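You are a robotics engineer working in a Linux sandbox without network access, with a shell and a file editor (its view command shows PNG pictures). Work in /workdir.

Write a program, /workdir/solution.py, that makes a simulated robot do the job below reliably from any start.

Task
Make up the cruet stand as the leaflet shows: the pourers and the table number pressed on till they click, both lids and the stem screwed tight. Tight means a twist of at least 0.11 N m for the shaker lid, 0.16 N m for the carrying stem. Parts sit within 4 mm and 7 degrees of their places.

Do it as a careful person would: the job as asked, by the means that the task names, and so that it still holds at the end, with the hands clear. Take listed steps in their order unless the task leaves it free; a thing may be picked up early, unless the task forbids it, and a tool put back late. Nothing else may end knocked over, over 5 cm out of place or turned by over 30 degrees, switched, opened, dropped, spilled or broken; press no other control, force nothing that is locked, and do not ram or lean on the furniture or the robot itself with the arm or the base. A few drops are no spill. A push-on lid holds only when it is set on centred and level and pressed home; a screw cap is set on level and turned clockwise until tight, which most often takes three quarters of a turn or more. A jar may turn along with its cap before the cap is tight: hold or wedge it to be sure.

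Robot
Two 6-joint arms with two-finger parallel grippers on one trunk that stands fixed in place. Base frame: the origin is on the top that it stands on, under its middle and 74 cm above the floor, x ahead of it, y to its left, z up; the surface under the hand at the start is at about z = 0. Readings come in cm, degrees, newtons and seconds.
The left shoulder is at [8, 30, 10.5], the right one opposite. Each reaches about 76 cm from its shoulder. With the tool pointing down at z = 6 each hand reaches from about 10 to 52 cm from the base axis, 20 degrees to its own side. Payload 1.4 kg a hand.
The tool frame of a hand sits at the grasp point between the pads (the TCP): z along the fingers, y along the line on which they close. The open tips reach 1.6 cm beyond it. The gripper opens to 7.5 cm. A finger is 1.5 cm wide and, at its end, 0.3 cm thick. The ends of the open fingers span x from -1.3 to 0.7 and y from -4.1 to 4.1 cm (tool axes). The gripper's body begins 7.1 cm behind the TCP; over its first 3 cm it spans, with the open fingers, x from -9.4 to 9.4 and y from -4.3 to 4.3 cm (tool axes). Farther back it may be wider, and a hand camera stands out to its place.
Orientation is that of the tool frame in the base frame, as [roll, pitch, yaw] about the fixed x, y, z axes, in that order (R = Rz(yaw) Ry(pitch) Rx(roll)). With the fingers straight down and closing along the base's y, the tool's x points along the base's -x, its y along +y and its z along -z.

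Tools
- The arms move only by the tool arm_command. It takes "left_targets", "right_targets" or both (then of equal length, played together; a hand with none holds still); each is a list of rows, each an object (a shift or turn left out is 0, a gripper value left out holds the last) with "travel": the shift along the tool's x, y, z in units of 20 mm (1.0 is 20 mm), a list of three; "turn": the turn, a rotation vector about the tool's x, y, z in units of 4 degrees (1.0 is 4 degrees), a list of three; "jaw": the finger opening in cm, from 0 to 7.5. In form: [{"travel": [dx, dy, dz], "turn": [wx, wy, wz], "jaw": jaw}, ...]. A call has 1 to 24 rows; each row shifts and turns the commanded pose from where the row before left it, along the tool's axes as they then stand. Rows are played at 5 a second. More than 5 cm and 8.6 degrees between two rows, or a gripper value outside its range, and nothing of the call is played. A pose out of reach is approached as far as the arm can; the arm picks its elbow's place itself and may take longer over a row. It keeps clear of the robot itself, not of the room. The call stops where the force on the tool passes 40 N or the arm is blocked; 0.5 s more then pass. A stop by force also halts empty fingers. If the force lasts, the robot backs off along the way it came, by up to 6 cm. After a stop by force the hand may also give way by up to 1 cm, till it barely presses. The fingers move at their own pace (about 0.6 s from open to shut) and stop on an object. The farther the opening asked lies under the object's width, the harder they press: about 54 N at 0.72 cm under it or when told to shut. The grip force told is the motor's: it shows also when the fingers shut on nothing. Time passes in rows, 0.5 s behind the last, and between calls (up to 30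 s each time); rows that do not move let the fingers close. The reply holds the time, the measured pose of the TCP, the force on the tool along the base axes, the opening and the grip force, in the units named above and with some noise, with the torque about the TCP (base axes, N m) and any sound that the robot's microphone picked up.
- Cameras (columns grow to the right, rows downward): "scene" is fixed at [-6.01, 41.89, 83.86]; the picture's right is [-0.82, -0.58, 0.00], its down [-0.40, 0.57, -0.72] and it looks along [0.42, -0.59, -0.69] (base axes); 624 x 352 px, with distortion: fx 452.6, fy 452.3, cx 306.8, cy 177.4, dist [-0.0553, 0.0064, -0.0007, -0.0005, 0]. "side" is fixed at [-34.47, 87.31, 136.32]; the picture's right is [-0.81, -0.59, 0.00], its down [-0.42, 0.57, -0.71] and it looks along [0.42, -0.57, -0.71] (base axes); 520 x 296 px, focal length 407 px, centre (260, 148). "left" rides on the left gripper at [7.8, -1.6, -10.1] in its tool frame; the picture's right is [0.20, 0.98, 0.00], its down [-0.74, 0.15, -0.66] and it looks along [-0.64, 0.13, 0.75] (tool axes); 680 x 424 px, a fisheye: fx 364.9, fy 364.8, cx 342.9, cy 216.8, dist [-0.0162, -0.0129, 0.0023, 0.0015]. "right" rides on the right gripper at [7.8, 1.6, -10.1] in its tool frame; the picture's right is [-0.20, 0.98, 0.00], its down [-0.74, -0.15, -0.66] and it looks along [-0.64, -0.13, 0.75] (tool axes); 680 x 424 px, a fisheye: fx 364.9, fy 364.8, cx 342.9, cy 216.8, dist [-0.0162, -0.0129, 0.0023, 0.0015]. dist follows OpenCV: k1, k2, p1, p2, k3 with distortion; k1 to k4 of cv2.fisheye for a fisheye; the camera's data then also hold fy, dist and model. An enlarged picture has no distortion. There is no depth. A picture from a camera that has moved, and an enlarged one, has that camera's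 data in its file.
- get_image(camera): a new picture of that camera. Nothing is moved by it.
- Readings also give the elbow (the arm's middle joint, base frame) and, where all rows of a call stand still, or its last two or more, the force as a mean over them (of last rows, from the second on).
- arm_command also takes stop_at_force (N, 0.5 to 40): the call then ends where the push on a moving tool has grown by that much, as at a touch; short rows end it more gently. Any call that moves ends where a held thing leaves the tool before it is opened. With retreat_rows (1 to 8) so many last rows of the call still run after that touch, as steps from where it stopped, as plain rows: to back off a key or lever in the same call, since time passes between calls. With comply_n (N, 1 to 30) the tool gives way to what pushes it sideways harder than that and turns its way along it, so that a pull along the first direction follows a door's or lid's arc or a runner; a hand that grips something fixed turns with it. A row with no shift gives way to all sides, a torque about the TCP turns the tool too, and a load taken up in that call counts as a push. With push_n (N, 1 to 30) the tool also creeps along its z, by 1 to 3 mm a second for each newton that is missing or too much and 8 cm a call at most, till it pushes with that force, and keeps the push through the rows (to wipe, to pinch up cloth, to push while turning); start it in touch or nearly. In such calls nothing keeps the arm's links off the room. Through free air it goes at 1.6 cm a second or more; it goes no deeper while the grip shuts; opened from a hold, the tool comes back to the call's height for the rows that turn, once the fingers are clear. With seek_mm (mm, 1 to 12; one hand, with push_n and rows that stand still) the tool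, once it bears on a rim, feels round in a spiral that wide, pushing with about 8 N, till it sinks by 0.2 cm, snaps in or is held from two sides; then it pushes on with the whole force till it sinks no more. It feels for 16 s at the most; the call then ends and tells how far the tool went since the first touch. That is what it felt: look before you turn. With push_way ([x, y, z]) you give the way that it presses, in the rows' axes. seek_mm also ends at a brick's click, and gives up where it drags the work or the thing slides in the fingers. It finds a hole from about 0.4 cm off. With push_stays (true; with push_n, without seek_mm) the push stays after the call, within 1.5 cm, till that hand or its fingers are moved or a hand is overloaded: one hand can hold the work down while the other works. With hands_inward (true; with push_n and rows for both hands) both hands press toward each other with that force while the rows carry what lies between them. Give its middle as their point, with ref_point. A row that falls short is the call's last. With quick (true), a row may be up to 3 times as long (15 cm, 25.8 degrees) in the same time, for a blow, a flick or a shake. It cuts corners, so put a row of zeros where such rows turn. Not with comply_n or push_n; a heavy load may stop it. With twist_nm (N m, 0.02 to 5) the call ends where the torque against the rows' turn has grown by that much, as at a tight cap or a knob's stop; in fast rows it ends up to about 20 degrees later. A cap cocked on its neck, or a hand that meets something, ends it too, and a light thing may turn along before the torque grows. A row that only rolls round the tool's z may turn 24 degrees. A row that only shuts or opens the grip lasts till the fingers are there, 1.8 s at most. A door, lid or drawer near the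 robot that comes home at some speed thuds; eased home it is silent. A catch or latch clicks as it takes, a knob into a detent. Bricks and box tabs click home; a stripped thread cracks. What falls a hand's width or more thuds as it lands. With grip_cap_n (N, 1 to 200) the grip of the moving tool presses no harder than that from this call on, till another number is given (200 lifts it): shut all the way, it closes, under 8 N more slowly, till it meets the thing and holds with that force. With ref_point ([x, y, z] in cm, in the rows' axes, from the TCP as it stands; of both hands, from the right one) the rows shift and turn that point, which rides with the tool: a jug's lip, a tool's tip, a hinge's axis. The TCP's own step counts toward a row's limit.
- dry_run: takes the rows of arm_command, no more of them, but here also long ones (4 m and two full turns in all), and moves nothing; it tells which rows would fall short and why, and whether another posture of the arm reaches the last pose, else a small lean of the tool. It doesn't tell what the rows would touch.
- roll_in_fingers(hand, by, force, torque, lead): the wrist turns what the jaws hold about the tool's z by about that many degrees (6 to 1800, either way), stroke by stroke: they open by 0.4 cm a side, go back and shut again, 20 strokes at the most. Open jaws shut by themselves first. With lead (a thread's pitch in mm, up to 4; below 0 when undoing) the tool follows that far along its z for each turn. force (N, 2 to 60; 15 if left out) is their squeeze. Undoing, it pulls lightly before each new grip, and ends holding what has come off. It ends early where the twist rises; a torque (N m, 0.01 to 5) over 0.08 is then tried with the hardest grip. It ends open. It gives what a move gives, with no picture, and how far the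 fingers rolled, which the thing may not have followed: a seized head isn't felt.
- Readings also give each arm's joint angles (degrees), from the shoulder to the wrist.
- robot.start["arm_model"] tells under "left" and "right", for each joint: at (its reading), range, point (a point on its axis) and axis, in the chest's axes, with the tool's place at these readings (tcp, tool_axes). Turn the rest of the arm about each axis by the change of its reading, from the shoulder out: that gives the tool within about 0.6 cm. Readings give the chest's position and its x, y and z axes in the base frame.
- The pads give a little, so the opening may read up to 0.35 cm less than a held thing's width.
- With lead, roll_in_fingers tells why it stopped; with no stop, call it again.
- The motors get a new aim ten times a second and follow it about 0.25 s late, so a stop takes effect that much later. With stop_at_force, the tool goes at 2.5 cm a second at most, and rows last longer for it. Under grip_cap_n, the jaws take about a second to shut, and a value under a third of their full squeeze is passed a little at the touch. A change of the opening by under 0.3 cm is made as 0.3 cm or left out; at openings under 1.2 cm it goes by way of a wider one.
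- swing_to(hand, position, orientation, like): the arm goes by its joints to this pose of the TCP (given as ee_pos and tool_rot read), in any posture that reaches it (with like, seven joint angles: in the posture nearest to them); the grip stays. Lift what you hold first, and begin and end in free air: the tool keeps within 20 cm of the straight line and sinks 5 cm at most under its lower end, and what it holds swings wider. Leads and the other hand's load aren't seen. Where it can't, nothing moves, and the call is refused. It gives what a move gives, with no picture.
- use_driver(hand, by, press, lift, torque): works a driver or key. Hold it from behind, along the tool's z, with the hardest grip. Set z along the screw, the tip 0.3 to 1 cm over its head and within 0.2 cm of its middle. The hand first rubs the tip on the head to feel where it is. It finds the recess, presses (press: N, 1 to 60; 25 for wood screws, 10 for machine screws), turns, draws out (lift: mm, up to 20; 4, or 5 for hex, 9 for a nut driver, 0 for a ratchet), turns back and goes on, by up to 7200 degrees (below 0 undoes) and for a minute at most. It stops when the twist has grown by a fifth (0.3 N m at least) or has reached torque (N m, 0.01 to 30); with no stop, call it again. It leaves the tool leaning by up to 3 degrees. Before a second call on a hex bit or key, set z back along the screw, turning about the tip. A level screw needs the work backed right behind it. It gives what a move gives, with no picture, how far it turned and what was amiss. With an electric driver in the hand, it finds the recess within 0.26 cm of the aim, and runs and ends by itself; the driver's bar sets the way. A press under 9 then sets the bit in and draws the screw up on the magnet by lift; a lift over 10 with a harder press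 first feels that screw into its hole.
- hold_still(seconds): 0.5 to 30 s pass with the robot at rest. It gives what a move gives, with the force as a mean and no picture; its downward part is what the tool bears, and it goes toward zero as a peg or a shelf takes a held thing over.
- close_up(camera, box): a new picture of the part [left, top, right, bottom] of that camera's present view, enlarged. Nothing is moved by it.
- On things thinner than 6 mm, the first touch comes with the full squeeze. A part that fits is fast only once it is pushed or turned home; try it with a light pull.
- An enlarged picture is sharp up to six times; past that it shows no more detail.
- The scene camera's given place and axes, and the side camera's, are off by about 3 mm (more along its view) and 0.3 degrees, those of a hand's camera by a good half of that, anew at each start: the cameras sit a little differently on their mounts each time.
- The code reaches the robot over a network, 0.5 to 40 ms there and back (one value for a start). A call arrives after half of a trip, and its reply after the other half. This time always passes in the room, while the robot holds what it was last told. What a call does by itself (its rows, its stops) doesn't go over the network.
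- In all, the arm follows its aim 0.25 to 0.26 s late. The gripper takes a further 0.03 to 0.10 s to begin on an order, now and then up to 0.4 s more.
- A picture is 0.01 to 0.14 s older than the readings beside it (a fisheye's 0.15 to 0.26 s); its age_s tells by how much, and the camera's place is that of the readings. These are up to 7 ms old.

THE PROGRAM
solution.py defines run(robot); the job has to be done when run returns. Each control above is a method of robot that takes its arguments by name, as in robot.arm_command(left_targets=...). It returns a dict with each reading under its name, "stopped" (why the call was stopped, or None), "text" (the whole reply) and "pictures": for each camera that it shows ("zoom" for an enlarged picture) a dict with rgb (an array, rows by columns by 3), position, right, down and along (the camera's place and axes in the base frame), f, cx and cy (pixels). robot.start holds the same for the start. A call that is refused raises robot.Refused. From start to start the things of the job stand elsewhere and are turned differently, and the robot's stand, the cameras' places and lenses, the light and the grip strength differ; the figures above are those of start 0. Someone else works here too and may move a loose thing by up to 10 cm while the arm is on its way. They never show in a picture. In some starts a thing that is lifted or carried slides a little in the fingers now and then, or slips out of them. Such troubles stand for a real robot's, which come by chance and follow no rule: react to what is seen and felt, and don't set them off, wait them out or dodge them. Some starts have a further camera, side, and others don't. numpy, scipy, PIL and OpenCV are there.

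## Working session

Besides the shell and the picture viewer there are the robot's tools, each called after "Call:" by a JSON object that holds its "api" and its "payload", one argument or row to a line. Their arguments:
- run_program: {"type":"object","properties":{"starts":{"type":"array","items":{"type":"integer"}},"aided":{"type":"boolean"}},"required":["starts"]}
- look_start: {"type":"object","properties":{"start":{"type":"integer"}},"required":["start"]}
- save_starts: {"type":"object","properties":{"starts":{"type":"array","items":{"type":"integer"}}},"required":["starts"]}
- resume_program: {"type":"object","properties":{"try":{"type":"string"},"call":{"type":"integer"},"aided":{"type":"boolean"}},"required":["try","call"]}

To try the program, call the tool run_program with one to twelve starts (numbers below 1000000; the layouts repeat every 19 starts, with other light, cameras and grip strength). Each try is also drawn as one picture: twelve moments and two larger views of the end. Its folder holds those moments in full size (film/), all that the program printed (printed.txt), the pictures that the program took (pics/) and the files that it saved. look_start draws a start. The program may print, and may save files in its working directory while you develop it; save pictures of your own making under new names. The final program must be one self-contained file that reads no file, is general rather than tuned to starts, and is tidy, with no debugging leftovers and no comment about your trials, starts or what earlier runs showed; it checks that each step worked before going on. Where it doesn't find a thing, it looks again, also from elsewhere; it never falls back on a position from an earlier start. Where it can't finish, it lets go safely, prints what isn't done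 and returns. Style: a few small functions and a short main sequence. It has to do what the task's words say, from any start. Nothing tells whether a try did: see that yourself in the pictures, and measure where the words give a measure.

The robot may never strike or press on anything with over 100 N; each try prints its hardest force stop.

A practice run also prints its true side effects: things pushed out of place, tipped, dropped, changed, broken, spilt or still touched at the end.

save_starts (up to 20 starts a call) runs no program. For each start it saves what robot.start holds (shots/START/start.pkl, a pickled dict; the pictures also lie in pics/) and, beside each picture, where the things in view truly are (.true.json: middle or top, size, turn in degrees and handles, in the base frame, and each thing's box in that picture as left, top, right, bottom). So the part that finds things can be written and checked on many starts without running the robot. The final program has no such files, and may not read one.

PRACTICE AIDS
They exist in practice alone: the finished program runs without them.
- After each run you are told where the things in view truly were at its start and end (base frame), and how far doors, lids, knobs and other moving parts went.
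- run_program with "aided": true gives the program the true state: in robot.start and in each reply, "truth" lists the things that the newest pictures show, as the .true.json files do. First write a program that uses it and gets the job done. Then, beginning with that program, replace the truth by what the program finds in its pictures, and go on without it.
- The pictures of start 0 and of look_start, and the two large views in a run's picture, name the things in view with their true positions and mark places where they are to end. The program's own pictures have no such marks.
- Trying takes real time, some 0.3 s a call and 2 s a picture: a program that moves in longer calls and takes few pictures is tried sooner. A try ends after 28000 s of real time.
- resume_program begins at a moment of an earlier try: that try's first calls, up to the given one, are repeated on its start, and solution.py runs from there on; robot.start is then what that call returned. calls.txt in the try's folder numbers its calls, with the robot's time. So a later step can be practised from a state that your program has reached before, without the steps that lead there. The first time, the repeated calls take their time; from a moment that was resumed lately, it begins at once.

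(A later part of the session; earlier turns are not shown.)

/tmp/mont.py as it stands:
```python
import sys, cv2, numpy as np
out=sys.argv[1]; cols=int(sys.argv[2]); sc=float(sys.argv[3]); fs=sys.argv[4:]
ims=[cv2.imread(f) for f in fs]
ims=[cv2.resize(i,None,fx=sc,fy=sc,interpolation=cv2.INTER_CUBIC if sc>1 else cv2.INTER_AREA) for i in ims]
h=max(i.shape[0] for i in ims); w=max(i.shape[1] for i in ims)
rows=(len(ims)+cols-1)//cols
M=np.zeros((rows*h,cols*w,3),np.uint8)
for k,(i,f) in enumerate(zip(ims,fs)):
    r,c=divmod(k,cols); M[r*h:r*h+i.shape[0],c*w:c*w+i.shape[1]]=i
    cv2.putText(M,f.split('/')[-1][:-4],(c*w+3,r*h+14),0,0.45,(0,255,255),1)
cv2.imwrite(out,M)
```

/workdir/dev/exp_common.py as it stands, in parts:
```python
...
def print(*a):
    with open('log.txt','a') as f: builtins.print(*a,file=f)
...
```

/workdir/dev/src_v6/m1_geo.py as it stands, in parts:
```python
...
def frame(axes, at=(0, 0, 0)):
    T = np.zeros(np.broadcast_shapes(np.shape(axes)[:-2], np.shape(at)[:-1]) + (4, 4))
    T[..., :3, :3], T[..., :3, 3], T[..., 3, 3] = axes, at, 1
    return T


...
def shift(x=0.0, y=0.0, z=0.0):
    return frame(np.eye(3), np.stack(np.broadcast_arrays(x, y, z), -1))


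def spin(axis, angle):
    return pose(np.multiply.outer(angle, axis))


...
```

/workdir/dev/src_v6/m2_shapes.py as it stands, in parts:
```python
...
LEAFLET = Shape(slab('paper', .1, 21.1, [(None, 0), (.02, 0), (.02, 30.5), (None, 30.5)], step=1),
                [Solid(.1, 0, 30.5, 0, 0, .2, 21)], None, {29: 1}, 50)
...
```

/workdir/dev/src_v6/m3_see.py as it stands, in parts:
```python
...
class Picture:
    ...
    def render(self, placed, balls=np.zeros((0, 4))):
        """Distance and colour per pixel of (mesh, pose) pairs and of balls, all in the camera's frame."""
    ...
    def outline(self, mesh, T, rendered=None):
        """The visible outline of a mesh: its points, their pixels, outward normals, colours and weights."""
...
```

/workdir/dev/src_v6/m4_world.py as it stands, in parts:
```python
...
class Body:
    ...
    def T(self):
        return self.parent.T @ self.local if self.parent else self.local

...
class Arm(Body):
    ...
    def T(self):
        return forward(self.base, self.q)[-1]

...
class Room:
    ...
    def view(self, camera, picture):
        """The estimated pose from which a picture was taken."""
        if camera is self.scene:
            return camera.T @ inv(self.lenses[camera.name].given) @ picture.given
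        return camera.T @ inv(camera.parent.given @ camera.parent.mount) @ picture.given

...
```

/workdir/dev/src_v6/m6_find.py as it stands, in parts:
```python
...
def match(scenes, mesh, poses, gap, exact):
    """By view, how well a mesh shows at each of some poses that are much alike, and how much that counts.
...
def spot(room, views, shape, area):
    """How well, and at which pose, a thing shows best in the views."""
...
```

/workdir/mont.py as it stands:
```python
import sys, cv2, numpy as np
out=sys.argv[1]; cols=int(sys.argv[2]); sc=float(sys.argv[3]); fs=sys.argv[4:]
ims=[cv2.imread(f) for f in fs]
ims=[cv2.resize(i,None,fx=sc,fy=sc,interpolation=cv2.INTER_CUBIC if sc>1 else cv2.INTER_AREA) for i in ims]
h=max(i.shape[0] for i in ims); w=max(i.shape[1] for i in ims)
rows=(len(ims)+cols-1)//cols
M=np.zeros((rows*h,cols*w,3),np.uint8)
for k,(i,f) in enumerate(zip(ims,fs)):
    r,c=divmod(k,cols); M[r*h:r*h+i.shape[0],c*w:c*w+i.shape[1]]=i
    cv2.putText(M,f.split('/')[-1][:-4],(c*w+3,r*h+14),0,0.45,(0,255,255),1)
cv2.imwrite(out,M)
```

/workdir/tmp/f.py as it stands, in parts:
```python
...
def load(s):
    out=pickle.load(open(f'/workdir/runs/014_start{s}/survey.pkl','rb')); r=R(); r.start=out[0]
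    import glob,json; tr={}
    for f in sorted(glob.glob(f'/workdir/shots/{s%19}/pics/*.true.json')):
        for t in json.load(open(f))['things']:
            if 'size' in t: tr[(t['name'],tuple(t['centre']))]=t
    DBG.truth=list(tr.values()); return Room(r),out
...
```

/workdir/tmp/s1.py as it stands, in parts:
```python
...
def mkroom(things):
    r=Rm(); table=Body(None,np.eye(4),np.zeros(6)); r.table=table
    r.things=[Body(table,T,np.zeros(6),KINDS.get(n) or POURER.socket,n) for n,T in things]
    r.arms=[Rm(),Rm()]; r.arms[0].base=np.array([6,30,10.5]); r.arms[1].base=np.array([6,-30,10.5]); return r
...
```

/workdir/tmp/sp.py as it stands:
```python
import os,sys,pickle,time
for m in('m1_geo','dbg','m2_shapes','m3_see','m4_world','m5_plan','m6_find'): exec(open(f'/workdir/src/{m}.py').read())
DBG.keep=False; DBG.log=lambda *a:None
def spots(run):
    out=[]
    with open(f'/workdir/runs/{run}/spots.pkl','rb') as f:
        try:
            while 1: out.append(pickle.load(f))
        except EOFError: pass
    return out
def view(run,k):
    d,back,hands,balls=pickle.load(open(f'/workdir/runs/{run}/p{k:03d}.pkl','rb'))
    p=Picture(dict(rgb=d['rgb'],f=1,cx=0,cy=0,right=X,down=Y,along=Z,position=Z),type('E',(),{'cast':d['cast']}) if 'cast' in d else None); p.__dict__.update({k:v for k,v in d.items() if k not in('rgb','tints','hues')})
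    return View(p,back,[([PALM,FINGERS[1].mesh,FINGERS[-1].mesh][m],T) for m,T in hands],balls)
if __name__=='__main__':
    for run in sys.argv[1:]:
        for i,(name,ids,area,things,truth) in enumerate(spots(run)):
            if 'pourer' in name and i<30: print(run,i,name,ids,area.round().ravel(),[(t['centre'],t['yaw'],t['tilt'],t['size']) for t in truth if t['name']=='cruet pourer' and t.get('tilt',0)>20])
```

```bash
cd /workdir/runs; awk -F'[][|]' '$2>=913 && $2<=1012' 021_start108/log.txt | sed -E 's/(first|second)_//g; s/_(cruet|shaker)//g; s/toothpick_|table_//g' | awk '/look/{n=""; for(i=1;i<=NF;i++) if($i ~ /^(number|stem|tray):/) n=n" "$i; print $1,$2,$3,$4,$5,n; next} {print}' | cut -c1-210 | head -120
```

```text
[913|1444] look 379 right |u|=4.3  tray:0.83/101 stem:0.87/87 number:0.79/56
[913|1444] look 380 left |u|=4.7  tray:0.28/60 number:0.74/72
[913|1444] look 381 scene |u|=3.9  tray:0.78/21 number:0.79/63
[913|1444]   confirm table number 0.2 [0.79 0.74 0.79] [ 2.42  0.66 -0.  ] tilt 105/105
[913|1444] PLAN table number 10.0 right 75 0 stem [0. 0. 1.] [ 0.   0.  13.1]
[919|1468] look 382 right |u|=3.6  tray:0.53/12 tray:0.74/18 stem:0.70/102 number:0.56/41
[919|1468] look 383 left |u|=4.0  tray:0.33/62 number:0.69/72
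[919|1468] look 384 scene |u|=3.6  tray:0.70/22 number:0.74/56
[919|1468]   confirm table number 0.2 [0.56 0.69 0.74] [ 2.46  0.63 -0.02] tilt 105/105
[921|1472] look 385 right |u|=4.3  tray:0.83/23 stem:0.33/21 number:0.63/58
[923|1474] look 386 right |u|=2.9  tray:0.79/14 stem:0.35/13 number:0.69/59
[923|1474]   hover table number [ 2.47  0.65 -0.02] tilt 105/105 miss [-0.02 -0.28  0.2  -0.15  0.2   0.23] sd [0.21 0.33 0.36 0.05 0.03 0.03]
[925|1477] look 387 right |u|=2.4  tray:0.86/19 stem:0.27/14 number:0.68/59
[925|1477]   hover table number [ 2.47  0.65 -0.02] tilt 105/105 miss [-1.06 -0.14 -0.64  0.03  0.28  0.01] sd [0.19 0.32 0.35 0.05 0.03 0.03]
[927|1479] look 388 right |u|=2.7  tray:0.85/18 stem:0.30/12 number:0.68/60
[927|1479]   hover table number [ 2.47  0.65 -0.02] tilt 105/105 miss [-0.74 -0.06 -0.5   0.04  0.23 -0.04] sd [0.18 0.32 0.34 0.05 0.03 0.03]
[929|1483]   gripped table number 4.3 58.6 [ 2.77  0.95 -0.02] tilt 105/105
[931|1485] look 389 right |u|=3.5  tray:0.52/4 tray:0.76/12 number:0.69/56
[934|1494] look 390 left |u|=4.2  tray:0.86/65 tray:0.80/80 stem:0.75/53
[937|1494] look 391 right |u|=4.7  number:0.47/56
[937|1494] look 392 left |u|=3.1  tray:0.51/15 stem:0.49/99 number:0.00/25
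[937|1494] look 393 scene |u|=4.0  tray:0.82/9 number:0.00/3
[937|1494]   confirm stem 0.2 [0.49] [ 2.4   1.31 -0.01] tilt 0/0
[941|1498] look 394 right |u|=4.1  tray:0.00/4 stem:0.01/36 number:0.45/55
[941|1498] look 395 left |u|=3.0  tray:0.50/7 stem:0.50/85 number:0.00/43
[941|1498] look 396 scene |u|=2.1  tray:0.81/9
[941|1498]   confirm table number 0.2 [0.45 0.  ] [ 2.12  1.58 -2.29] tilt 1/2
[941|1498] look 397 right |u|=2.4  stem:0.22/23 number:0.46/56
[941|1498] look 398 left |u|=2.9  tray:0.50/7 stem:0.50/87 number:0.01/41
[941|1498] look 399 scene |u|=2.0  tray:0.81/9 number:0.00/3
[941|1498]   confirm table number 1 [0.46 0.01] [ 2.22  1.68 -1.3 ] tilt 0/2
[941|1498] look 400 scene |u|=3.1  tray:0.81/9 number:0.00/12
[941|1498] look 401 left |u|=3.8  tray:0.50/7 stem:0.50/85 number:0.67/32
[941|1498] look 402 right |u|=2.6  stem:0.25/21 number:0.04/50
[941|1498]   confirm table number 1 [0.   0.67 0.04] [2.04 1.88 0.05] tilt 2/2
[945|1502] look 403 right |u|=2.7  tray:0.00/9 stem:0.07/48 number:0.45/54
[945|1502] look 404 left |u|=3.1  tray:0.53/15 stem:0.49/92 number:0.00/43
[945|1502] look 405 scene |u|=1.9  tray:0.81/9
[945|1502]   align table number [ 2.09  1.75 -2.24] tilt 0/3 | [ 2.45  1.28 -0.01] tilt 0/0 off [0.09 0.37 0.71] tilt 0.2 sd [0.38 0.84 0.8  0.1  0.04 0.04]
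[949|1506] look 406 right |u|=3.6  tray:0.00/7 stem:0.00/45 number:0.48/56
[949|1506] look 407 left |u|=3.2  tray:0.54/16 stem:0.49/92 number:0.00/43
[949|1506] look 408 scene |u|=2.4  tray:0.82/9
[949|1506]   align table number [ 2.21  1.48 -1.78] tilt 0/3 | [ 2.45  1.27 -0.01] tilt 0/0 off [ 0.01 -0.28  1.18] tilt 0.8 sd [0.33 0.72 0.72 0.1  0.04 0.04]
[953|1509] look 409 right |u|=4.4  tray:0.00/10 stem:0.18/50 number:0.40/56
[953|1509] look 410 left |u|=3.3  tray:0.55/16 stem:0.50/93 number:0.01/43
[953|1509] look 411 scene |u|=2.3  tray:0.83/9
[953|1509]   align table number [ 2.04  1.89 -2.  ] tilt 1/3 | [ 2.46  1.27 -0.01] tilt 0/0 off [-0.09  0.22  0.46] tilt 0.4 sd [0.3  0.66 0.66 0.09 0.04 0.03]
[957|1513] look 412 right |u|=2.7  tray:0.01/10 stem:0.07/48 number:0.47/56
[957|1513] look 413 left |u|=3.3  tray:0.52/16 stem:0.50/93 number:0.00/43
[957|1513] look 414 scene |u|=2.2  tray:0.84/7
[957|1513]   align table number [ 2.03  2.01 -2.19] tilt 1/3 | [ 2.46  1.27 -0.01] tilt 0/0 off [-0.1   0.24  0.56] tilt 0.4 sd [0.27 0.6  0.61 0.08 0.03 0.03]
[959|1517]   down table number -0.78 [ 1.94  1.87 -1.94] tilt 2/1 [-1.5, 0.3, 4.5]
[961|1520]   call r {} pos [42.35, -23.76, 15.88] F [-0.4, 0.4, -0.7] M [0.05, -0.04, -0.03] {'heard': 'thud'}
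[965|1522] look 415 right |u|=5.0  tray:0.96/10 stem:0.58/3 number:0.00/54
[965|1522] look 416 left |u|=4.2  tray:0.51/16 stem:0.66/65 number:0.00/42
[965|1522] look 417 scene |u|=3.3  tray:0.86/15
[965|1522]   confirm table number 0.2 [0. 0.] [ -6.64 -10.69  15.72] tilt 2/105
[965|1522] look 418 right |u|=4.0  tray:0.01/17 stem:0.00/39 number:0.00/50
[965|1522] look 419 left |u|=2.5  tray:0.27/13 stem:0.02/65 number:0.00/33
[965|1522] look 420 scene |u|=1.2  tray:0.86/7
[965|1522]   confirm table number 1 [0. 0.] [ -7.2  -12.99  15.17] tilt 2/105
[965|1522] look 421 scene |u|=0.4  tray:0.85/9
[965|1522] look 422 left |u|=4.7  tray:0.51/16 stem:0.69/60 number:0.00/48
[965|1522] look 423 right |u|=2.9  tray:0.00/13 stem:0.16/8 number:0.00/44
[965|1522]   confirm table number 1 [0. 0.] [ -6.76 -10.64  15.44] tilt 2/105
[965|1522] TROUBLE the table number is not where it was
[967|1527] look 424 left |u|=3.2  tray:0.80/42 tray:0.80/145
[969|1531] look 425 right |u|=5.2  tray:0.87/104 tray:0.69/70 stem:0.65/56 number:0.00/25
[970|1531] look 426 left |u|=0.4 
[971|1531] look 427 right |u|=4.8  tray:0.29/23 stem:0.49/91 number:0.00/42
[972|1531] look 428 scene |u|=7.0  tray:0.85/37 stem:0.74/54 number:0.00/54
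[973|1531] look 429 left |u|=2.9  tray:0.86/49 tray:0.78/145
[974|1531] look 430 right |u|=4.2  tray:0.89/104 tray:0.74/70 stem:0.67/62
[975|1531] look 431 scene |u|=3.8  tray:0.93/99 tray:0.68/14 stem:0.67/50
[975|1531] located table number 0.43/0.00 [2.07 1.44 0.  ] tilt 105/105 axis -180 -85.0
[977|1541] look 432 left |u|=3.4  tray:0.67/24 tray:0.77/148 stem:0.69/21
[979|1544] look 433 left |u|=3.6  tray:0.85/37 tray:0.83/142 stem:0.67/43
[981|1546] look 434 right |u|=3.5  tray:0.83/87 tray:0.83/104 stem:0.73/83
[983|1548] look 435 right |u|=3.9  tray:0.85/133 tray:0.69/24 stem:0.71/86
[984|1548] look 436 scene |u|=3.5  tray:0.93/104 tray:0.62/39 stem:0.68/50
[984|1548] located table number 0.53/0.00 [2.04 1.53 0.  ] tilt 105/105 axis -180 -85.0
[987|1566] look 437 left |u|=2.9  tray:0.87/38 tray:0.84/142 stem:0.55/31
[988|1566] look 438 right |u|=3.5  tray:0.76/14 tray:0.45/44 stem:0.65/58
[989|1566] look 439 scene |u|=3.1  tray:0.92/57 tray:0.69/70 stem:0.62/53
[989|1566] located table number 0.66/0.00 [2.14 1.91 0.  ] tilt 105/105 axis -165 -85.0
[992|1566] look 440 right |u|=4.0  tray:0.77/14 tray:0.34/41 stem:0.61/59 number:0.62/48
[992|1566] look 441 left |u|=2.3  tray:0.80/13 number:0.00/5
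[992|1566] look 442 scene |u|=3.5  tray:0.51/39 number:0.75/55
[992|1566]   confirm table number 0.2 [0.62 0.75] [ 1.94  1.59 -0.21] tilt 105/105
[992|1566] PLAN table number 95.7 right -90 0  [-0.48  0.84 -0.26] [ 25.14 -31.98   1.55]
[996|1580] look 443 right |u|=3.6  tray:0.76/14 tray:0.41/41 stem:0.63/57 number:0.59/49
[996|1580] look 444 left |u|=2.9  tray:0.78/15 number:0.00/5
[996|1580] look 445 scene |u|=3.0  tray:0.51/39 stem:0.03/3 number:0.76/54
[996|1580]   confirm table number 0.2 [0.59 0.76] [ 1.94  1.59 -0.21] tilt 105/105
[998|1582] look 446 right |u|=3.7  tray:0.38/51 number:0.65/59
[1000|1585] look 447 right |u|=3.5  tray:0.52/47 number:0.69/62
[1000|1585]   hover table number [ 1.97  1.61 -0.23] tilt 105/105 miss [ 0.5  -2.17  0.23 -0.83 -0.08 -0.51] sd [0.32 0.63 0.81 0.08 0.03 0.05]
[1002|1588] look 448 right |u|=2.7  tray:0.51/48 number:0.71/62
[1002|1588]   hover table number [ 1.98  1.6  -0.24] tilt 105/105 miss [ 0.15  0.14  0.31 -0.01 -0.07  0.15] sd [0.29 0.59 0.74 0.08 0.03 0.04]
[1004|1596]   gripped table number 4.62 58.6 [ 1.88  1.8  -0.24] tilt 105/105
[1006|1598] look 449 right |u|=4.2  tray:0.07/39 number:0.55/67
[1008|1616] TROUBLE the table number is not where it was
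[1009|1616] look 450 left |u|=2.3  tray:0.72/36 tray:0.02/142 stem:0.01/43
[1010|1616] look 451 right |u|=4.7  tray:0.85/100 stem:0.62/67
[1011|1616] look 452 scene |u|=1.3  tray:0.90/106 tray:0.03/66 stem:0.02/53
[1011|1616] located table number 0.09/0.06 [1.38 0.27 1.1 ] tilt 0/111 yaw 105 -7.0
```

View /workdir/runs/021_start108/film.png

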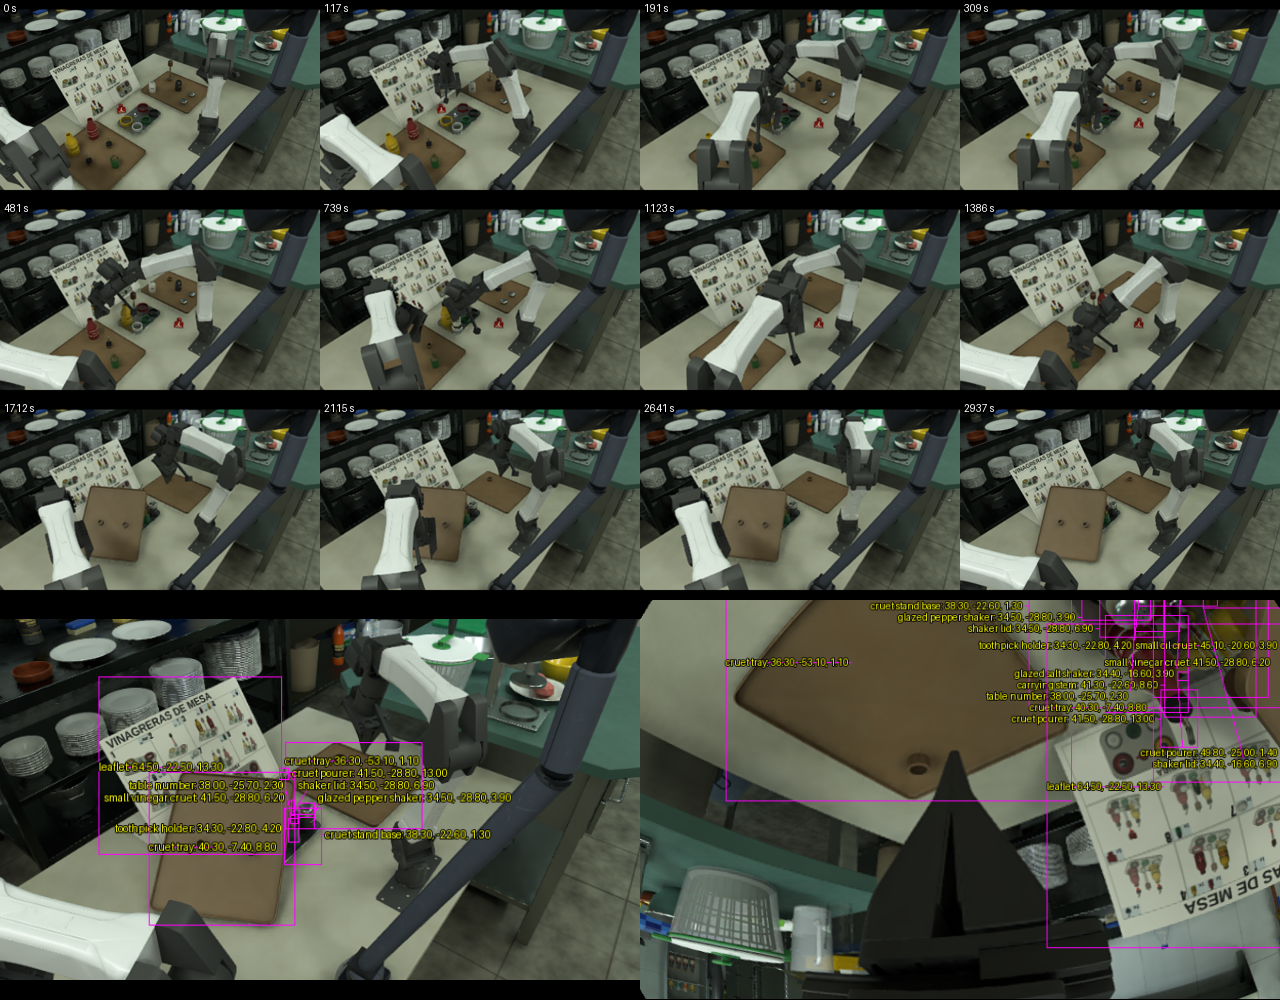

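```bash
cd /workdir/runs/021_start108; python3 ../../mont.py /workdir/tmp/a.png 3 0.7 v389_right.jpg v391_right.jpg v392_left.jpg v394_right.jpg v395_left.jpg v447_right.jpg v448_right.jpg v449_right.jpg v442_scene.jpg; cd ..; for d in 020_* 021_*; do echo -n "${d#*start}: "; grep -E "gripped (oil|salt|toothpick|table)" $d/log.txt | tail -2 | sed -E 's/.*(\[[-0-9. ]+\]) tilt.*/\1/' | tr -d '\n'; echo; done
```

```text
77: [0.56 0.18 0.09][0.78 0.11 0.03]
78: [ 0.2  -0.37 -0.06][ 0.19 -0.33 -0.01]
81: [ 0.49  1.   -0.07][0.26 0.25 0.17]
82: [-1.17 -1.02 -0.2 ][-0.75  0.06  0.08]
84: [ 0.38 -0.08  0.06][ 0.2  -0.05  0.08]
85: [-0.76 -0.56 -0.09][-0.27 -0.69 -0.05]
87: [ 0.05 -0.3   0.11][ 0.03 -0.43  0.08]
88: [-1.04 -0.09  0.03][-0.71  0.25  0.22]
89: [ 2.22  0.91 -0.1 ][1.41 0.74 0.12]
91: [ 0.14 -0.19 -0.12][-0.12 -0.05  0.01]
92: [0.08 0.21 0.19][-0.02  0.33  0.11]
93: [-0.75 -0.06  0.14][-0.5  -0.14  0.12]
101: [-0.74  0.07 -0.03][-0.47  0.16  0.02]
102: [0.96 0.21 0.17][0.65 0.09 0.07]
104: [-0.24 -0.45  0.03][-0.02 -0.55 -0.06]
105: [-1.11 -1.07 -0.07][-0.74 -0.39  0.06]
108: [ 2.77  0.95 -0.02][ 1.88  1.8  -0.24]
109: [-0.36  0.52  0.11][ 0.52  0.52 -0.  ]
110: [-0.26  0.37 -0.23][-0.01 -0.06  0.01]
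111: [0.12 0.14 0.17][ 0.17 -0.01  0.09]
113: [-0.83 -1.13 -0.06][ 0.05 -0.71  0.09]
95: [-0.28  0.8   0.08][1.01 0.31 0.12]
97: [ 0.14 -0.17 -0.09][ 0.31 -0.11 -0.13]
98: [-0.01 -0.5  -0.03][ 0.31 -0.42  0.06]
```

View /workdir/tmp/a.png

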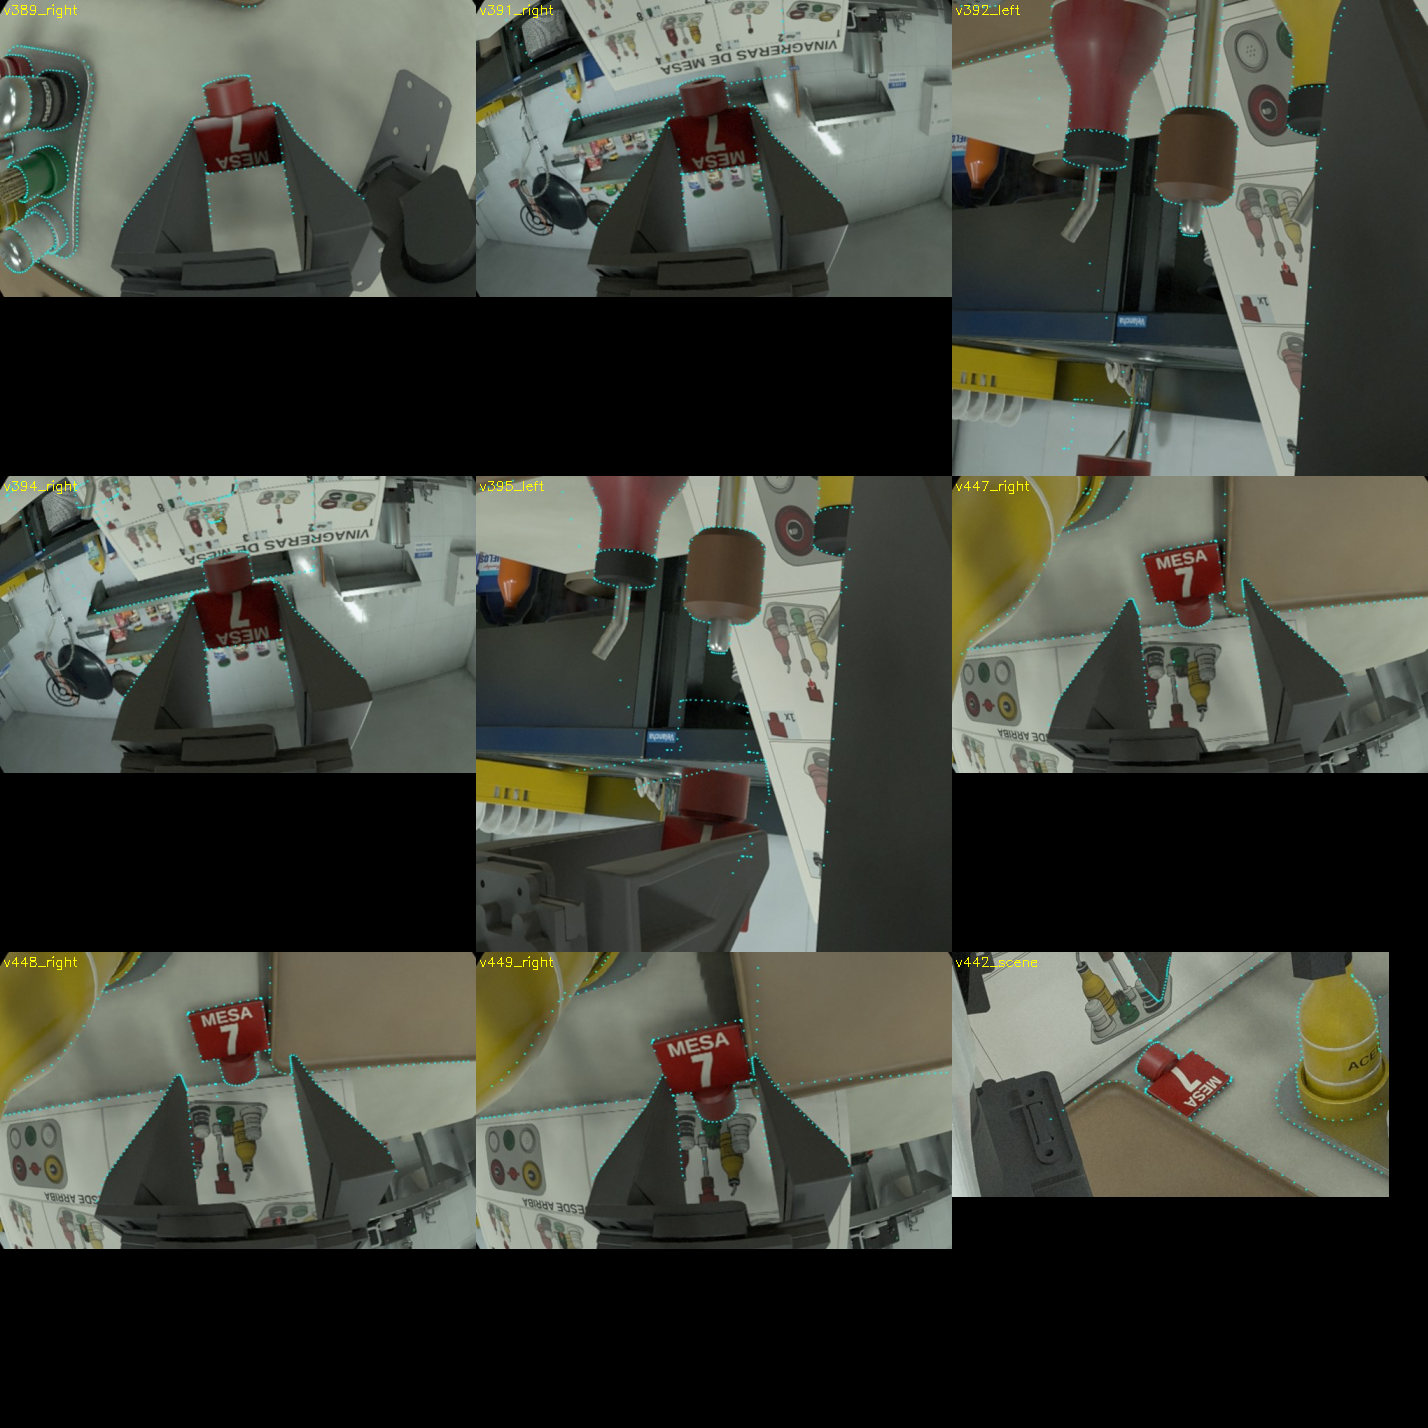

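```bash
cd /workdir/runs; f() { awk -F'[][|]' -v a=$2 -v b=$3 '$2>=a && $2<=b' $1/log.txt | sed -E 's/(first|second)_//g; s/_(cruet|shaker)//g; s/toothpick_|table_//g' | awk -v p="$4" '/look/{n=""; for(i=1;i<=NF;i++) if($i ~ p) n=n" "$i; print $1,$3,$4,$5,n; next} {print}' | cut -c1-${5:-170}; }; f 021_start113 16 60 '^(number|leaflet|stand):' | grep -v "located [^t]\|located tooth" | tail -32; f 021_start101 857 866 '^(number):' 400; f 021_start95 388 396 '^(pourer):' 400
```

```text
[37|136] 23 left |u|=3.2  stand:0.52/172 leaflet:0.23/67
[39|139] 24 right |u|=4.5  stand:0.51/412 leaflet:0.12/86
[41|142] 25 right |u|=5.4  stand:0.50/207 leaflet:0.21/73
[41|142] located table number 0.15/0.07 [ 16.81 -10.01   0.  ] tilt 105/105 axis 15 50.0
[43|153] 26 left |u|=4.2  stand:0.52/173 leaflet:0.19/53
[45|157] 27 left |u|=3.5  stand:0.44/19 leaflet:0.52/49
[47|160] 28 right |u|=4.3  stand:0.51/437 leaflet:0.02/52
[49|164] 29 right |u|=5.1  stand:0.61/49 leaflet:0.06/28
[49|164] located table number 0.25/0.15 [ 16.14 -10.27   0.  ] tilt 105/105 axis 15 50.0
[51|164] 30 left |u|=3.2  stand:0.44/18 leaflet:0.49/50
[51|164] 31 right |u|=2.0  leaflet:0.04/17 number:0.30/61
[51|164]   confirm table number 0.2 [0.3] [ 16.2  -10.38   0.23] tilt 101/105
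[51|164] 32 left |u|=3.2  stand:0.44/18 leaflet:0.49/50
[51|164] 33 right |u|=1.8  leaflet:0.04/17 number:0.29/59
[51|164]   confirm table number 1 [0.29] [ 16.36 -10.43   0.16] tilt 101/105
[51|164] 34 right |u|=1.6  leaflet:0.04/17 number:0.23/61
[51|164] 35 left |u|=3.2  stand:0.44/18 leaflet:0.50/50
[51|164]   confirm table number 1 [0.23] [ 16.23 -10.4    0.05] tilt 106/105
[51|164] PLAN table number 42.8 right 150 0  [ 0.48  0.84 -0.26] [22.86 28.02  1.55]
[55|207] 36 right |u|=0.8  leaflet:0.00/6 number:0.00/31
[55|207]   confirm table number 0.2 [0.] [ 16.2  -10.38   0.23] tilt 101/105
[55|207] 37 right |u|=0.8  leaflet:0.00/7 number:0.00/25
[55|207]   confirm table number 1 [0.] [ 16.2  -10.38   0.23] tilt 101/105
[55|207] 38 right |u|=0.8  number:0.00/24
[55|207]   confirm table number 1 [0.] [ 16.2  -10.38   0.23] tilt 101/105
[55|207] TROUBLE the table number is not where it was
[56|207] 39 left |u|=3.1  stand:0.54/18 leaflet:0.52/50
[57|207] 40 right |u|=0.9  leaflet:0.08/15
[57|207] located table number 0.35/0.26 [15.85  2.76  0.  ] tilt 105/105 axis 90 50.0
[59|214] 41 left |u|=3.1  stand:0.53/93 leaflet:0.04/17
   stem (array([3. , 0. , 8.6]), 64.0, 0) 
   oil cruet (array([3. , 6. , 6.2]), 2.0, 0) 
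[857|1409] 321 right |u|=3.7  number:0.87/43
[857|1409] 322 left |u|=3.9  number:0.60/72
[857|1409] 323 scene |u|=2.6  number:0.44/50
[857|1409]   confirm table number 0.2 [0.87 0.6  0.44] [-0.82  0.16  0.06] tilt 105/105
[857|1409] PLAN table number 11.3 right 75 0 stem [0. 0. 1.] [ 0.   0.  13.1]
[863|1434] 324 right |u|=3.5  number:0.74/22
[863|1434] 325 left |u|=4.0  number:0.56/71
[863|1434] 326 scene |u|=2.9  number:0.34/42
[863|1434]   confirm table number 0.2 [0.74 0.56 0.34] [-0.83  0.26  0.1 ] tilt 105/105
[865|1438] 327 right |u|=4.9  number:0.63/58
[866|1440]   call r {} pos [19.18, -27.12, 5.82] F [0.1, 1.1, 0.3] M [0.0, 0.02, -0.03] {'right hand out of reach, approached as far as the arm can': "row 5 (row 5: the arm would meet the robot's body; short by 0.5 cm and 0.0 degrees)"}
[866|1440] TROUBLE the right arm was stopped: out of reach
[388|698] 205 right |u|=3.9  pourer:0.76/48
[388|698] 206 scene |u|=2.4  pourer:0.80/56
[388|698]   confirm second pourer 0.2 [0.76 0.8 ] [0.18 0.25 0.08] tilt 85/90
[388|698] PLAN second pourer 7.2 right 55 0 vinegar cruet [0. 0. 1.] [0.   0.   9.15]
[392|708] 207 right |u|=3.5  pourer:0.68/46
[392|708] 208 scene |u|=3.0  pourer:0.80/56
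[392|708]   confirm second pourer 0.2 [0.68 0.8 ] [0.22 0.24 0.09] tilt 85/90
[395|716] 209 right |u|=6.9  pourer:0.60/51
[396|718]   call r {} pos [18.85, -15.91, 6.0] F [-0.5, -0.1, 0.4] M [0.0, 0.02, 0.01] {'right hand out of reach, approached as far as the arm can': "row 3 (row 3: the arm would meet the robot's body; short by 0.3 cm and 0.0 degrees)"}
[396|718] TROUBLE the right arm was stopped: out of reach
```

```bash
cd /workdir/runs; grep -h " down " 020_*/log.txt 021_*/log.txt | sed -E 's/.* down (first |second |oil |vinegar |salt |pepper |toothpick |table )?([a-z]+) ([-0-9.]+).*/\2 \3/' | python3 -c "
import sys,collections,numpy as np
d=collections.defaultdict(list)
for l in sys.stdin: a,b=l.split(); d[a].append(float(b))
for a in d: v=np.sort(d[a]); print(a,len(v),v[:5],np.median(v),v[-4:])"; grep -h "gripped" 020_*/log.txt 021_*/log.txt | sed -E 's/.* gripped (first |second |oil |vinegar |salt |pepper |toothpick |table )?([a-z]+) ([-0-9.]+).*/\2 \3/' | python3 -c "
import sys,collections,numpy as np
d=collections.defaultdict(list)
for l in sys.stdin: a,b=l.split(); d[a].append(float(b))
for a in d: v=np.sort(d[a]); print(a,len(v),v[:5],np.median(v),v[-6:])"; sed -n '866p' 021_start101/calls.txt | cut -c1-600
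```

```text
pourer 59 [-0.53 -0.2  -0.19 -0.05  0.01] 0.21 [0.37 0.39 0.43 0.97]
number 41 [-0.78 -0.18 -0.15 -0.04 -0.04] 0.09 [0.56 0.67 0.79 0.94]
stem 26 [0.28 0.31 0.32 0.33 0.34] 0.375 [0.45 0.53 1.18 1.28]
cruet 48 [-0.24 -0.08 -0.06 -0.06 -0.05] 0.04 [0.41 0.45 0.47 0.7 ]
shaker 49 [-0.18 -0.17 -0.16 -0.16 -0.16] -0.06 [0.52 0.63 0.75 0.8 ]
lid 46 [0.31 0.32 0.33 0.34 0.35] 0.4 [0.46 0.46 0.49 0.51]
holder 24 [-0.11 -0.06 -0.05 -0.05 -0.03] 0.035 [0.59 0.61 0.83 1.  ]
pourer 59 [2.04 2.05 2.05 2.05 2.05] 2.09 [2.16 2.17 2.17 2.19 2.24 2.4 ]
number 48 [4.25 4.27 4.28 4.28 4.28] 4.295 [4.32 4.32 4.32 4.32 4.32 4.62]
stem 319 [2.6  2.6  2.62 2.62 2.62] 2.65 [2.7  2.71 2.71 2.71 2.71 2.71]
cruet 48 [4.43 4.45 4.47 4.47 4.48] 4.615 [4.7  4.7  4.71 4.71 4.72 4.72]
shaker 49 [3.64 3.64 3.65 3.65 3.65] 3.67 [3.7  3.7  3.71 3.71 3.71 3.71]
lid 722 [0.24 1.5  1.54 2.28 3.58] 3.64 [3.71 3.71 3.71 3.71 3.71 3.71]
holder 24 [3.04 3.04 3.06 3.06 3.06] 3.08 [3.1 3.1 3.1 3.1 3.1 3.1]
866 1440.3 s arm_command
```

```bash
cd /workdir/runs; for d in 020_* 021_*; do echo -n "${d#*start}: "; grep -E "located (leaflet|stand)" $d/log.txt | sed -E 's/.*located //; s/ tilt.*//; s/None//' | tr -d '\n'; cd ../tmp; python3 - $d <<'EOF'
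import pickle,sys
f=open(f'/workdir/runs/{sys.argv[1]}/spots.pkl','rb'); T=None
for i in range(5):
    t=[t for t in pickle.load(f)[4] if t['name']=='leaflet']
    if t: T=t[0]
print(T and (T['centre'],T['yaw'],T['size']))
EOF
cd ../runs; done | sed -E 's/ +/ /g' | cut -c1-150; cd 021_start113; ls v0{1,2,3}*; python3 ../../mont.py /workdir/tmp/a.png 3 0.65 v024_right.jpg v025_right.jpg v028_right.jpg v031_right.jpg v009_scene.jpg v016_scene.jpg
```

```text
77: stand 0.57/0.00 [ 0.53 -0.21 0. ]leaflet 0.46/0.40 [ 55.94 -34.21 0.06] yaw -3 ([64.7, -22.7, 13.3], -89.0, [42.0, 19.3, 26.5])
78: stand 0.49/0.25 [ 0.11 -0.21 -0. ]leaflet 0.53/0.52 [ 55.91 -18.34 0.06] yaw 2 ([64.5, -22.5, 13.3], -90.0, [42.0, 19.3, 26.5])
81: stand 0.57/0.00 [ 0.11 -0.21 0. ]leaflet 0.53/0.43 [ 55.05 -22.4 0.06] yaw 2 ([64.5, -22.5, 13.3], -90.0, [42.0, 19.3, 26.5])
82: stand 0.58/0.00 [-0.95 -0.21 0. ]leaflet 0.49/0.42 [ 54.6 -23.73 0.06] yaw 2 ([64.5, -22.5, 13.3], -90.0, [42.0, 19.3, 26.5])
84: stand 0.60/0.00 [-0.31 -0.33 0. ]leaflet 0.53/0.23 [ 55.07 -22.97 0.06] yaw 2 ([64.5, -22.5, 13.3], -90.0, [42.0, 19.3, 26.5])
85: stand 0.56/0.17 [0.11 0.22 0. ]leaflet 0.50/0.42 [ 55.25 -31.45 0.06] yaw -1 ([64.5, -22.5, 13.3], -90.0, [42.0, 19.3, 26.5])
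87: stand 0.60/0.00 [ 0.53 -0.21 0. ]leaflet 0.48/0.46 [56.1 -5.67 0.06] yaw 2 ([64.5, -22.5, 13.3], -90.0, [42.0, 19.3, 26.5])
88: stand 0.50/0.00 [-0.31 0.22 -0. ]leaflet 0.50/0.00 [ 54.57 -20.8 0.06] yaw -1 ([64.5, -22.5, 13.3], -90.0, [42.0, 19.3, 26.5])
89: stand 0.58/0.00 [ 0.11 -0.21 0. ]leaflet 0.45/0.40 [ 57.09 -32.54 0.06] yaw 2 ([64.5, -22.5, 13.3], -90.0, [42.0, 19.3, 26.5])
91: stand 0.45/0.19 [-0.74 -0.21 -0. ]leaflet 0.56/0.56 [ 56.08 -19.7 0.06] yaw 4 ([65.2, -23.6, 13.3], -89.0, [42.0, 19.3, 26.5])
92: stand 0.44/0.13 [0.75 0.98 0. ]leaflet 0.32/0.30 [ 56.19 -13.42 0.06] yaw -1 ([64.5, -2.5, 13.3], -90.0, [42.0, 19.3, 26.5])
93: stand 0.36/0.22 [-0.74 0.34 -0. ]leaflet 0.49/0.41 [55.49 -2.53 0.06] yaw -1 ([64.6, -2.5, 13.3], -90.0, [42.0, 19.3, 26.5])
101: stand 0.55/0.00 [0.32 1.28 0. ]leaflet 0.46/0.45 [ 56.07 -21.59 0.06] yaw 2 ([64.5, -22.5, 13.3], -90.0, [42.0, 19.3, 26.5])
102: stand 0.61/0.11 [0.53 0.13 0. ]leaflet 0.42/0.00 [57.23 0.38 0.06] yaw 2 ([64.9, 0.8, 13.3], -89.0, [42.0, 19.3, 26.5])
104: stand 0.61/0.00 [ 1.17 -1.69 0. ]leaflet 0.38/0.38 [ 56.94 -33.04 0.06] yaw 4 ([64.5, -22.5, 13.3], -90.0, [42.0, 19.3, 26.5])
105: stand 0.64/0.00 [ 0.53 -0.63 0. ]leaflet 0.50/0.36 [ 56.28 -26.02 0.06] yaw -1 ([65.0, -25.2, 13.3], -90.0, [42.0, 19.3, 26.5])
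108: stand 0.66/0.00 [0.11 1.28 0. ]leaflet 0.40/0.39 [ 56.8 -32.59 0.06] yaw -1 stand 0.14/0.08 [ 2.19 1.16 -0. ]stand 0.14/0.00 [ 2.43 1.19 -0. ]sta
109: stand 0.62/0.00 [0.87 0.15 0. ]leaflet 0.38/0.26 [51.62 -7.08 0.06] yaw 2 ([59.9, -6.0, 13.3], -90.0, [42.0, 19.3, 26.5])
110: stand 0.32/0.13 [-0.1 -0.85 0. ]leaflet 0.51/0.39 [ 55.65 -24.03 0.06] yaw 2 ([65.2, -23.6, 13.3], -89.0, [42.0, 19.3, 26.5])
111: stand 0.53/0.00 [0.11 0.13 0. ]leaflet 0.40/0.00 [55.86 -2.74 0.06] yaw -1 ([64.5, -2.5, 13.3], -90.0, [42.0, 19.3, 26.5])
113: stand 0.40/0.23 [ 0.11 0.43 -0. ]leaflet 0.31/0.29 [ 48.95 -13.67 0.06] yaw -1 ([64.7, -24.0, 13.3], -90.0, [42.0, 19.3, 26.5])
95: stand 0.65/0.00 [-0.95 0.85 0. ]leaflet 0.39/0.34 [ 55.11 -17.01 0.06] yaw 2 ([64.5, -22.5, 13.3], -90.0, [42.0, 19.3, 26.5])
97: stand 0.46/0.21 [ 0.75 0.85 -0. ]leaflet 0.54/0.48 [ 56.18 -21.08 0.06] yaw -1 ([64.5, -22.5, 13.3], -90.0, [42.0, 19.3, 26.5])
98: stand 0.48/0.28 [0.53 0.55 0. ]leaflet 0.45/0.45 [56.91 -0.12 0.06] yaw -1 stand 0.49/0.00 [ 0.57 0.12 -0. ]([65.3, -3.3, 13.3], -91.0, [42.0, 19.
v010_scene.jpg
v011_left.jpg
v012_left.jpg
v013_left.jpg
v014_right.jpg
v015_right.jpg
v016_right.jpg
v017_scene.jpg
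v018_scene.jpg
v019_scene.jpg
v020_left.jpg
v021_right.jpg
v022_left.jpg
v023_left.jpg
v024_right.jpg
v025_right.jpg
v026_left.jpg
v027_left.jpg
v028_right.jpg
v029_right.jpg
v030_left.jpg
v031_right.jpg
v032_left.jpg
v033_right.jpg
v034_right.jpg
v035_left.jpg
v036_right.jpg
v037_right.jpg
v038_right.jpg
v039_left.jpg[ WARN:0@0.012] global loadsave.cpp:275 findDecoder imread_('v016_scene.jpg'): can't open/read file: check file path/integrity
Traceback (most recent call last):
  File "/workdir/runs/021_start113/../../mont.py", line 4, in <module>
    ims=[cv2.resize(i,None,fx=sc,fy=sc,interpolation=cv2.INTER_CUBIC if sc>1 else cv2.INTER_AREA) for i in ims]
         ~~~~~~~~~~^^^^^^^^^^^^^^^^^^^^^^^^^^^^^^^^^^^^^^^^^^^^^^^^^^^^^^^^^^^^^^^^^^^^^^^^^^^^^^
cv2.error: OpenCV(4.12.0) /io/opencv/modules/imgproc/src/resize.cpp:4208: error: (-215:Assertion failed) !ssize.empty() in function 'resize'
```

```bash
cd /workdir/tmp; cat > n7.py <<'EOF'
exec(open('s1.py').read().split("if __name__=='__main__':\n    run=")[0])
run=sys.argv[1]
name,ids,area,things,truth=spots(run)[3]; room=mkroom(things); views=[view(run,k) for k in ids]
t=[t for s in spots(run) for t in s[4] if t['name']=='leaflet'][0]
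q,T=spot(room,views,LEAFLET,area); print(q,T[:3,3],t['centre'])
G=shift(t['centre'][0]-8.9,t['centre'][1],.06)@spin(Z,t['yaw']+90)@spin(Y,29)
scenes = [(v, v.picture.render([(thing.shape.mesh, v.back @ thing.T) for thing in room.things] + v.hands, v.balls)) for v in views]
side=np.arange(-1.2,1.21,.4); off=np.array([[x,y,0] for x in side for y in side])
for P in T,G:
    maps=match(scenes,LEAFLET.mesh,frame(np.eye(3),off)@P,.47,True); print(maps[0].max(1).round(2),maps[1].mean(1).round(2))
ims=[]
for v in views:
    im=(255*(v.picture.rgb[:,:,::-1]/255)**.7).astype(np.uint8).copy()
    for P,c in (T,(0,0,255)),(G,(255,0,0)):
        for x in v.picture.outline(LEAFLET.mesh,v.back@P)[1]:
            if np.all(np.abs(x)<2e3): cv2.circle(im,tuple(np.rint(x).astype(int).tolist()),2,c,-1)
    s=270/im.shape[0]; im=cv2.resize(im,None,fx=s,fy=s,interpolation=cv2.INTER_AREA); ims.append(cv2.copyMakeBorder(im,0,0,0,max(0,434-im.shape[1]),0)[:270,:434])
while len(ims)%3: ims.append(0*ims[0])
cv2.imwrite('a.png',np.vstack([np.hstack(ims[i:i+3]) for i in range(0,len(ims),3)]))
EOF
python3 n7.py 021_start113
```

```text
0.3106580244440285 [ 48.95 -13.67   0.06] [64.7, -24.0, 13.3]
[0.16 0.29 0.11 0.3  0.43 0.43 0.41] [0.72 0.94 0.67 1.23 1.28 1.25 1.31]
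[0.19 0.4  0.32 0.34 0.73 0.73 0.73] [0.41 0.91 0.69 0.88 1.38 1.25 1.2 ]
```

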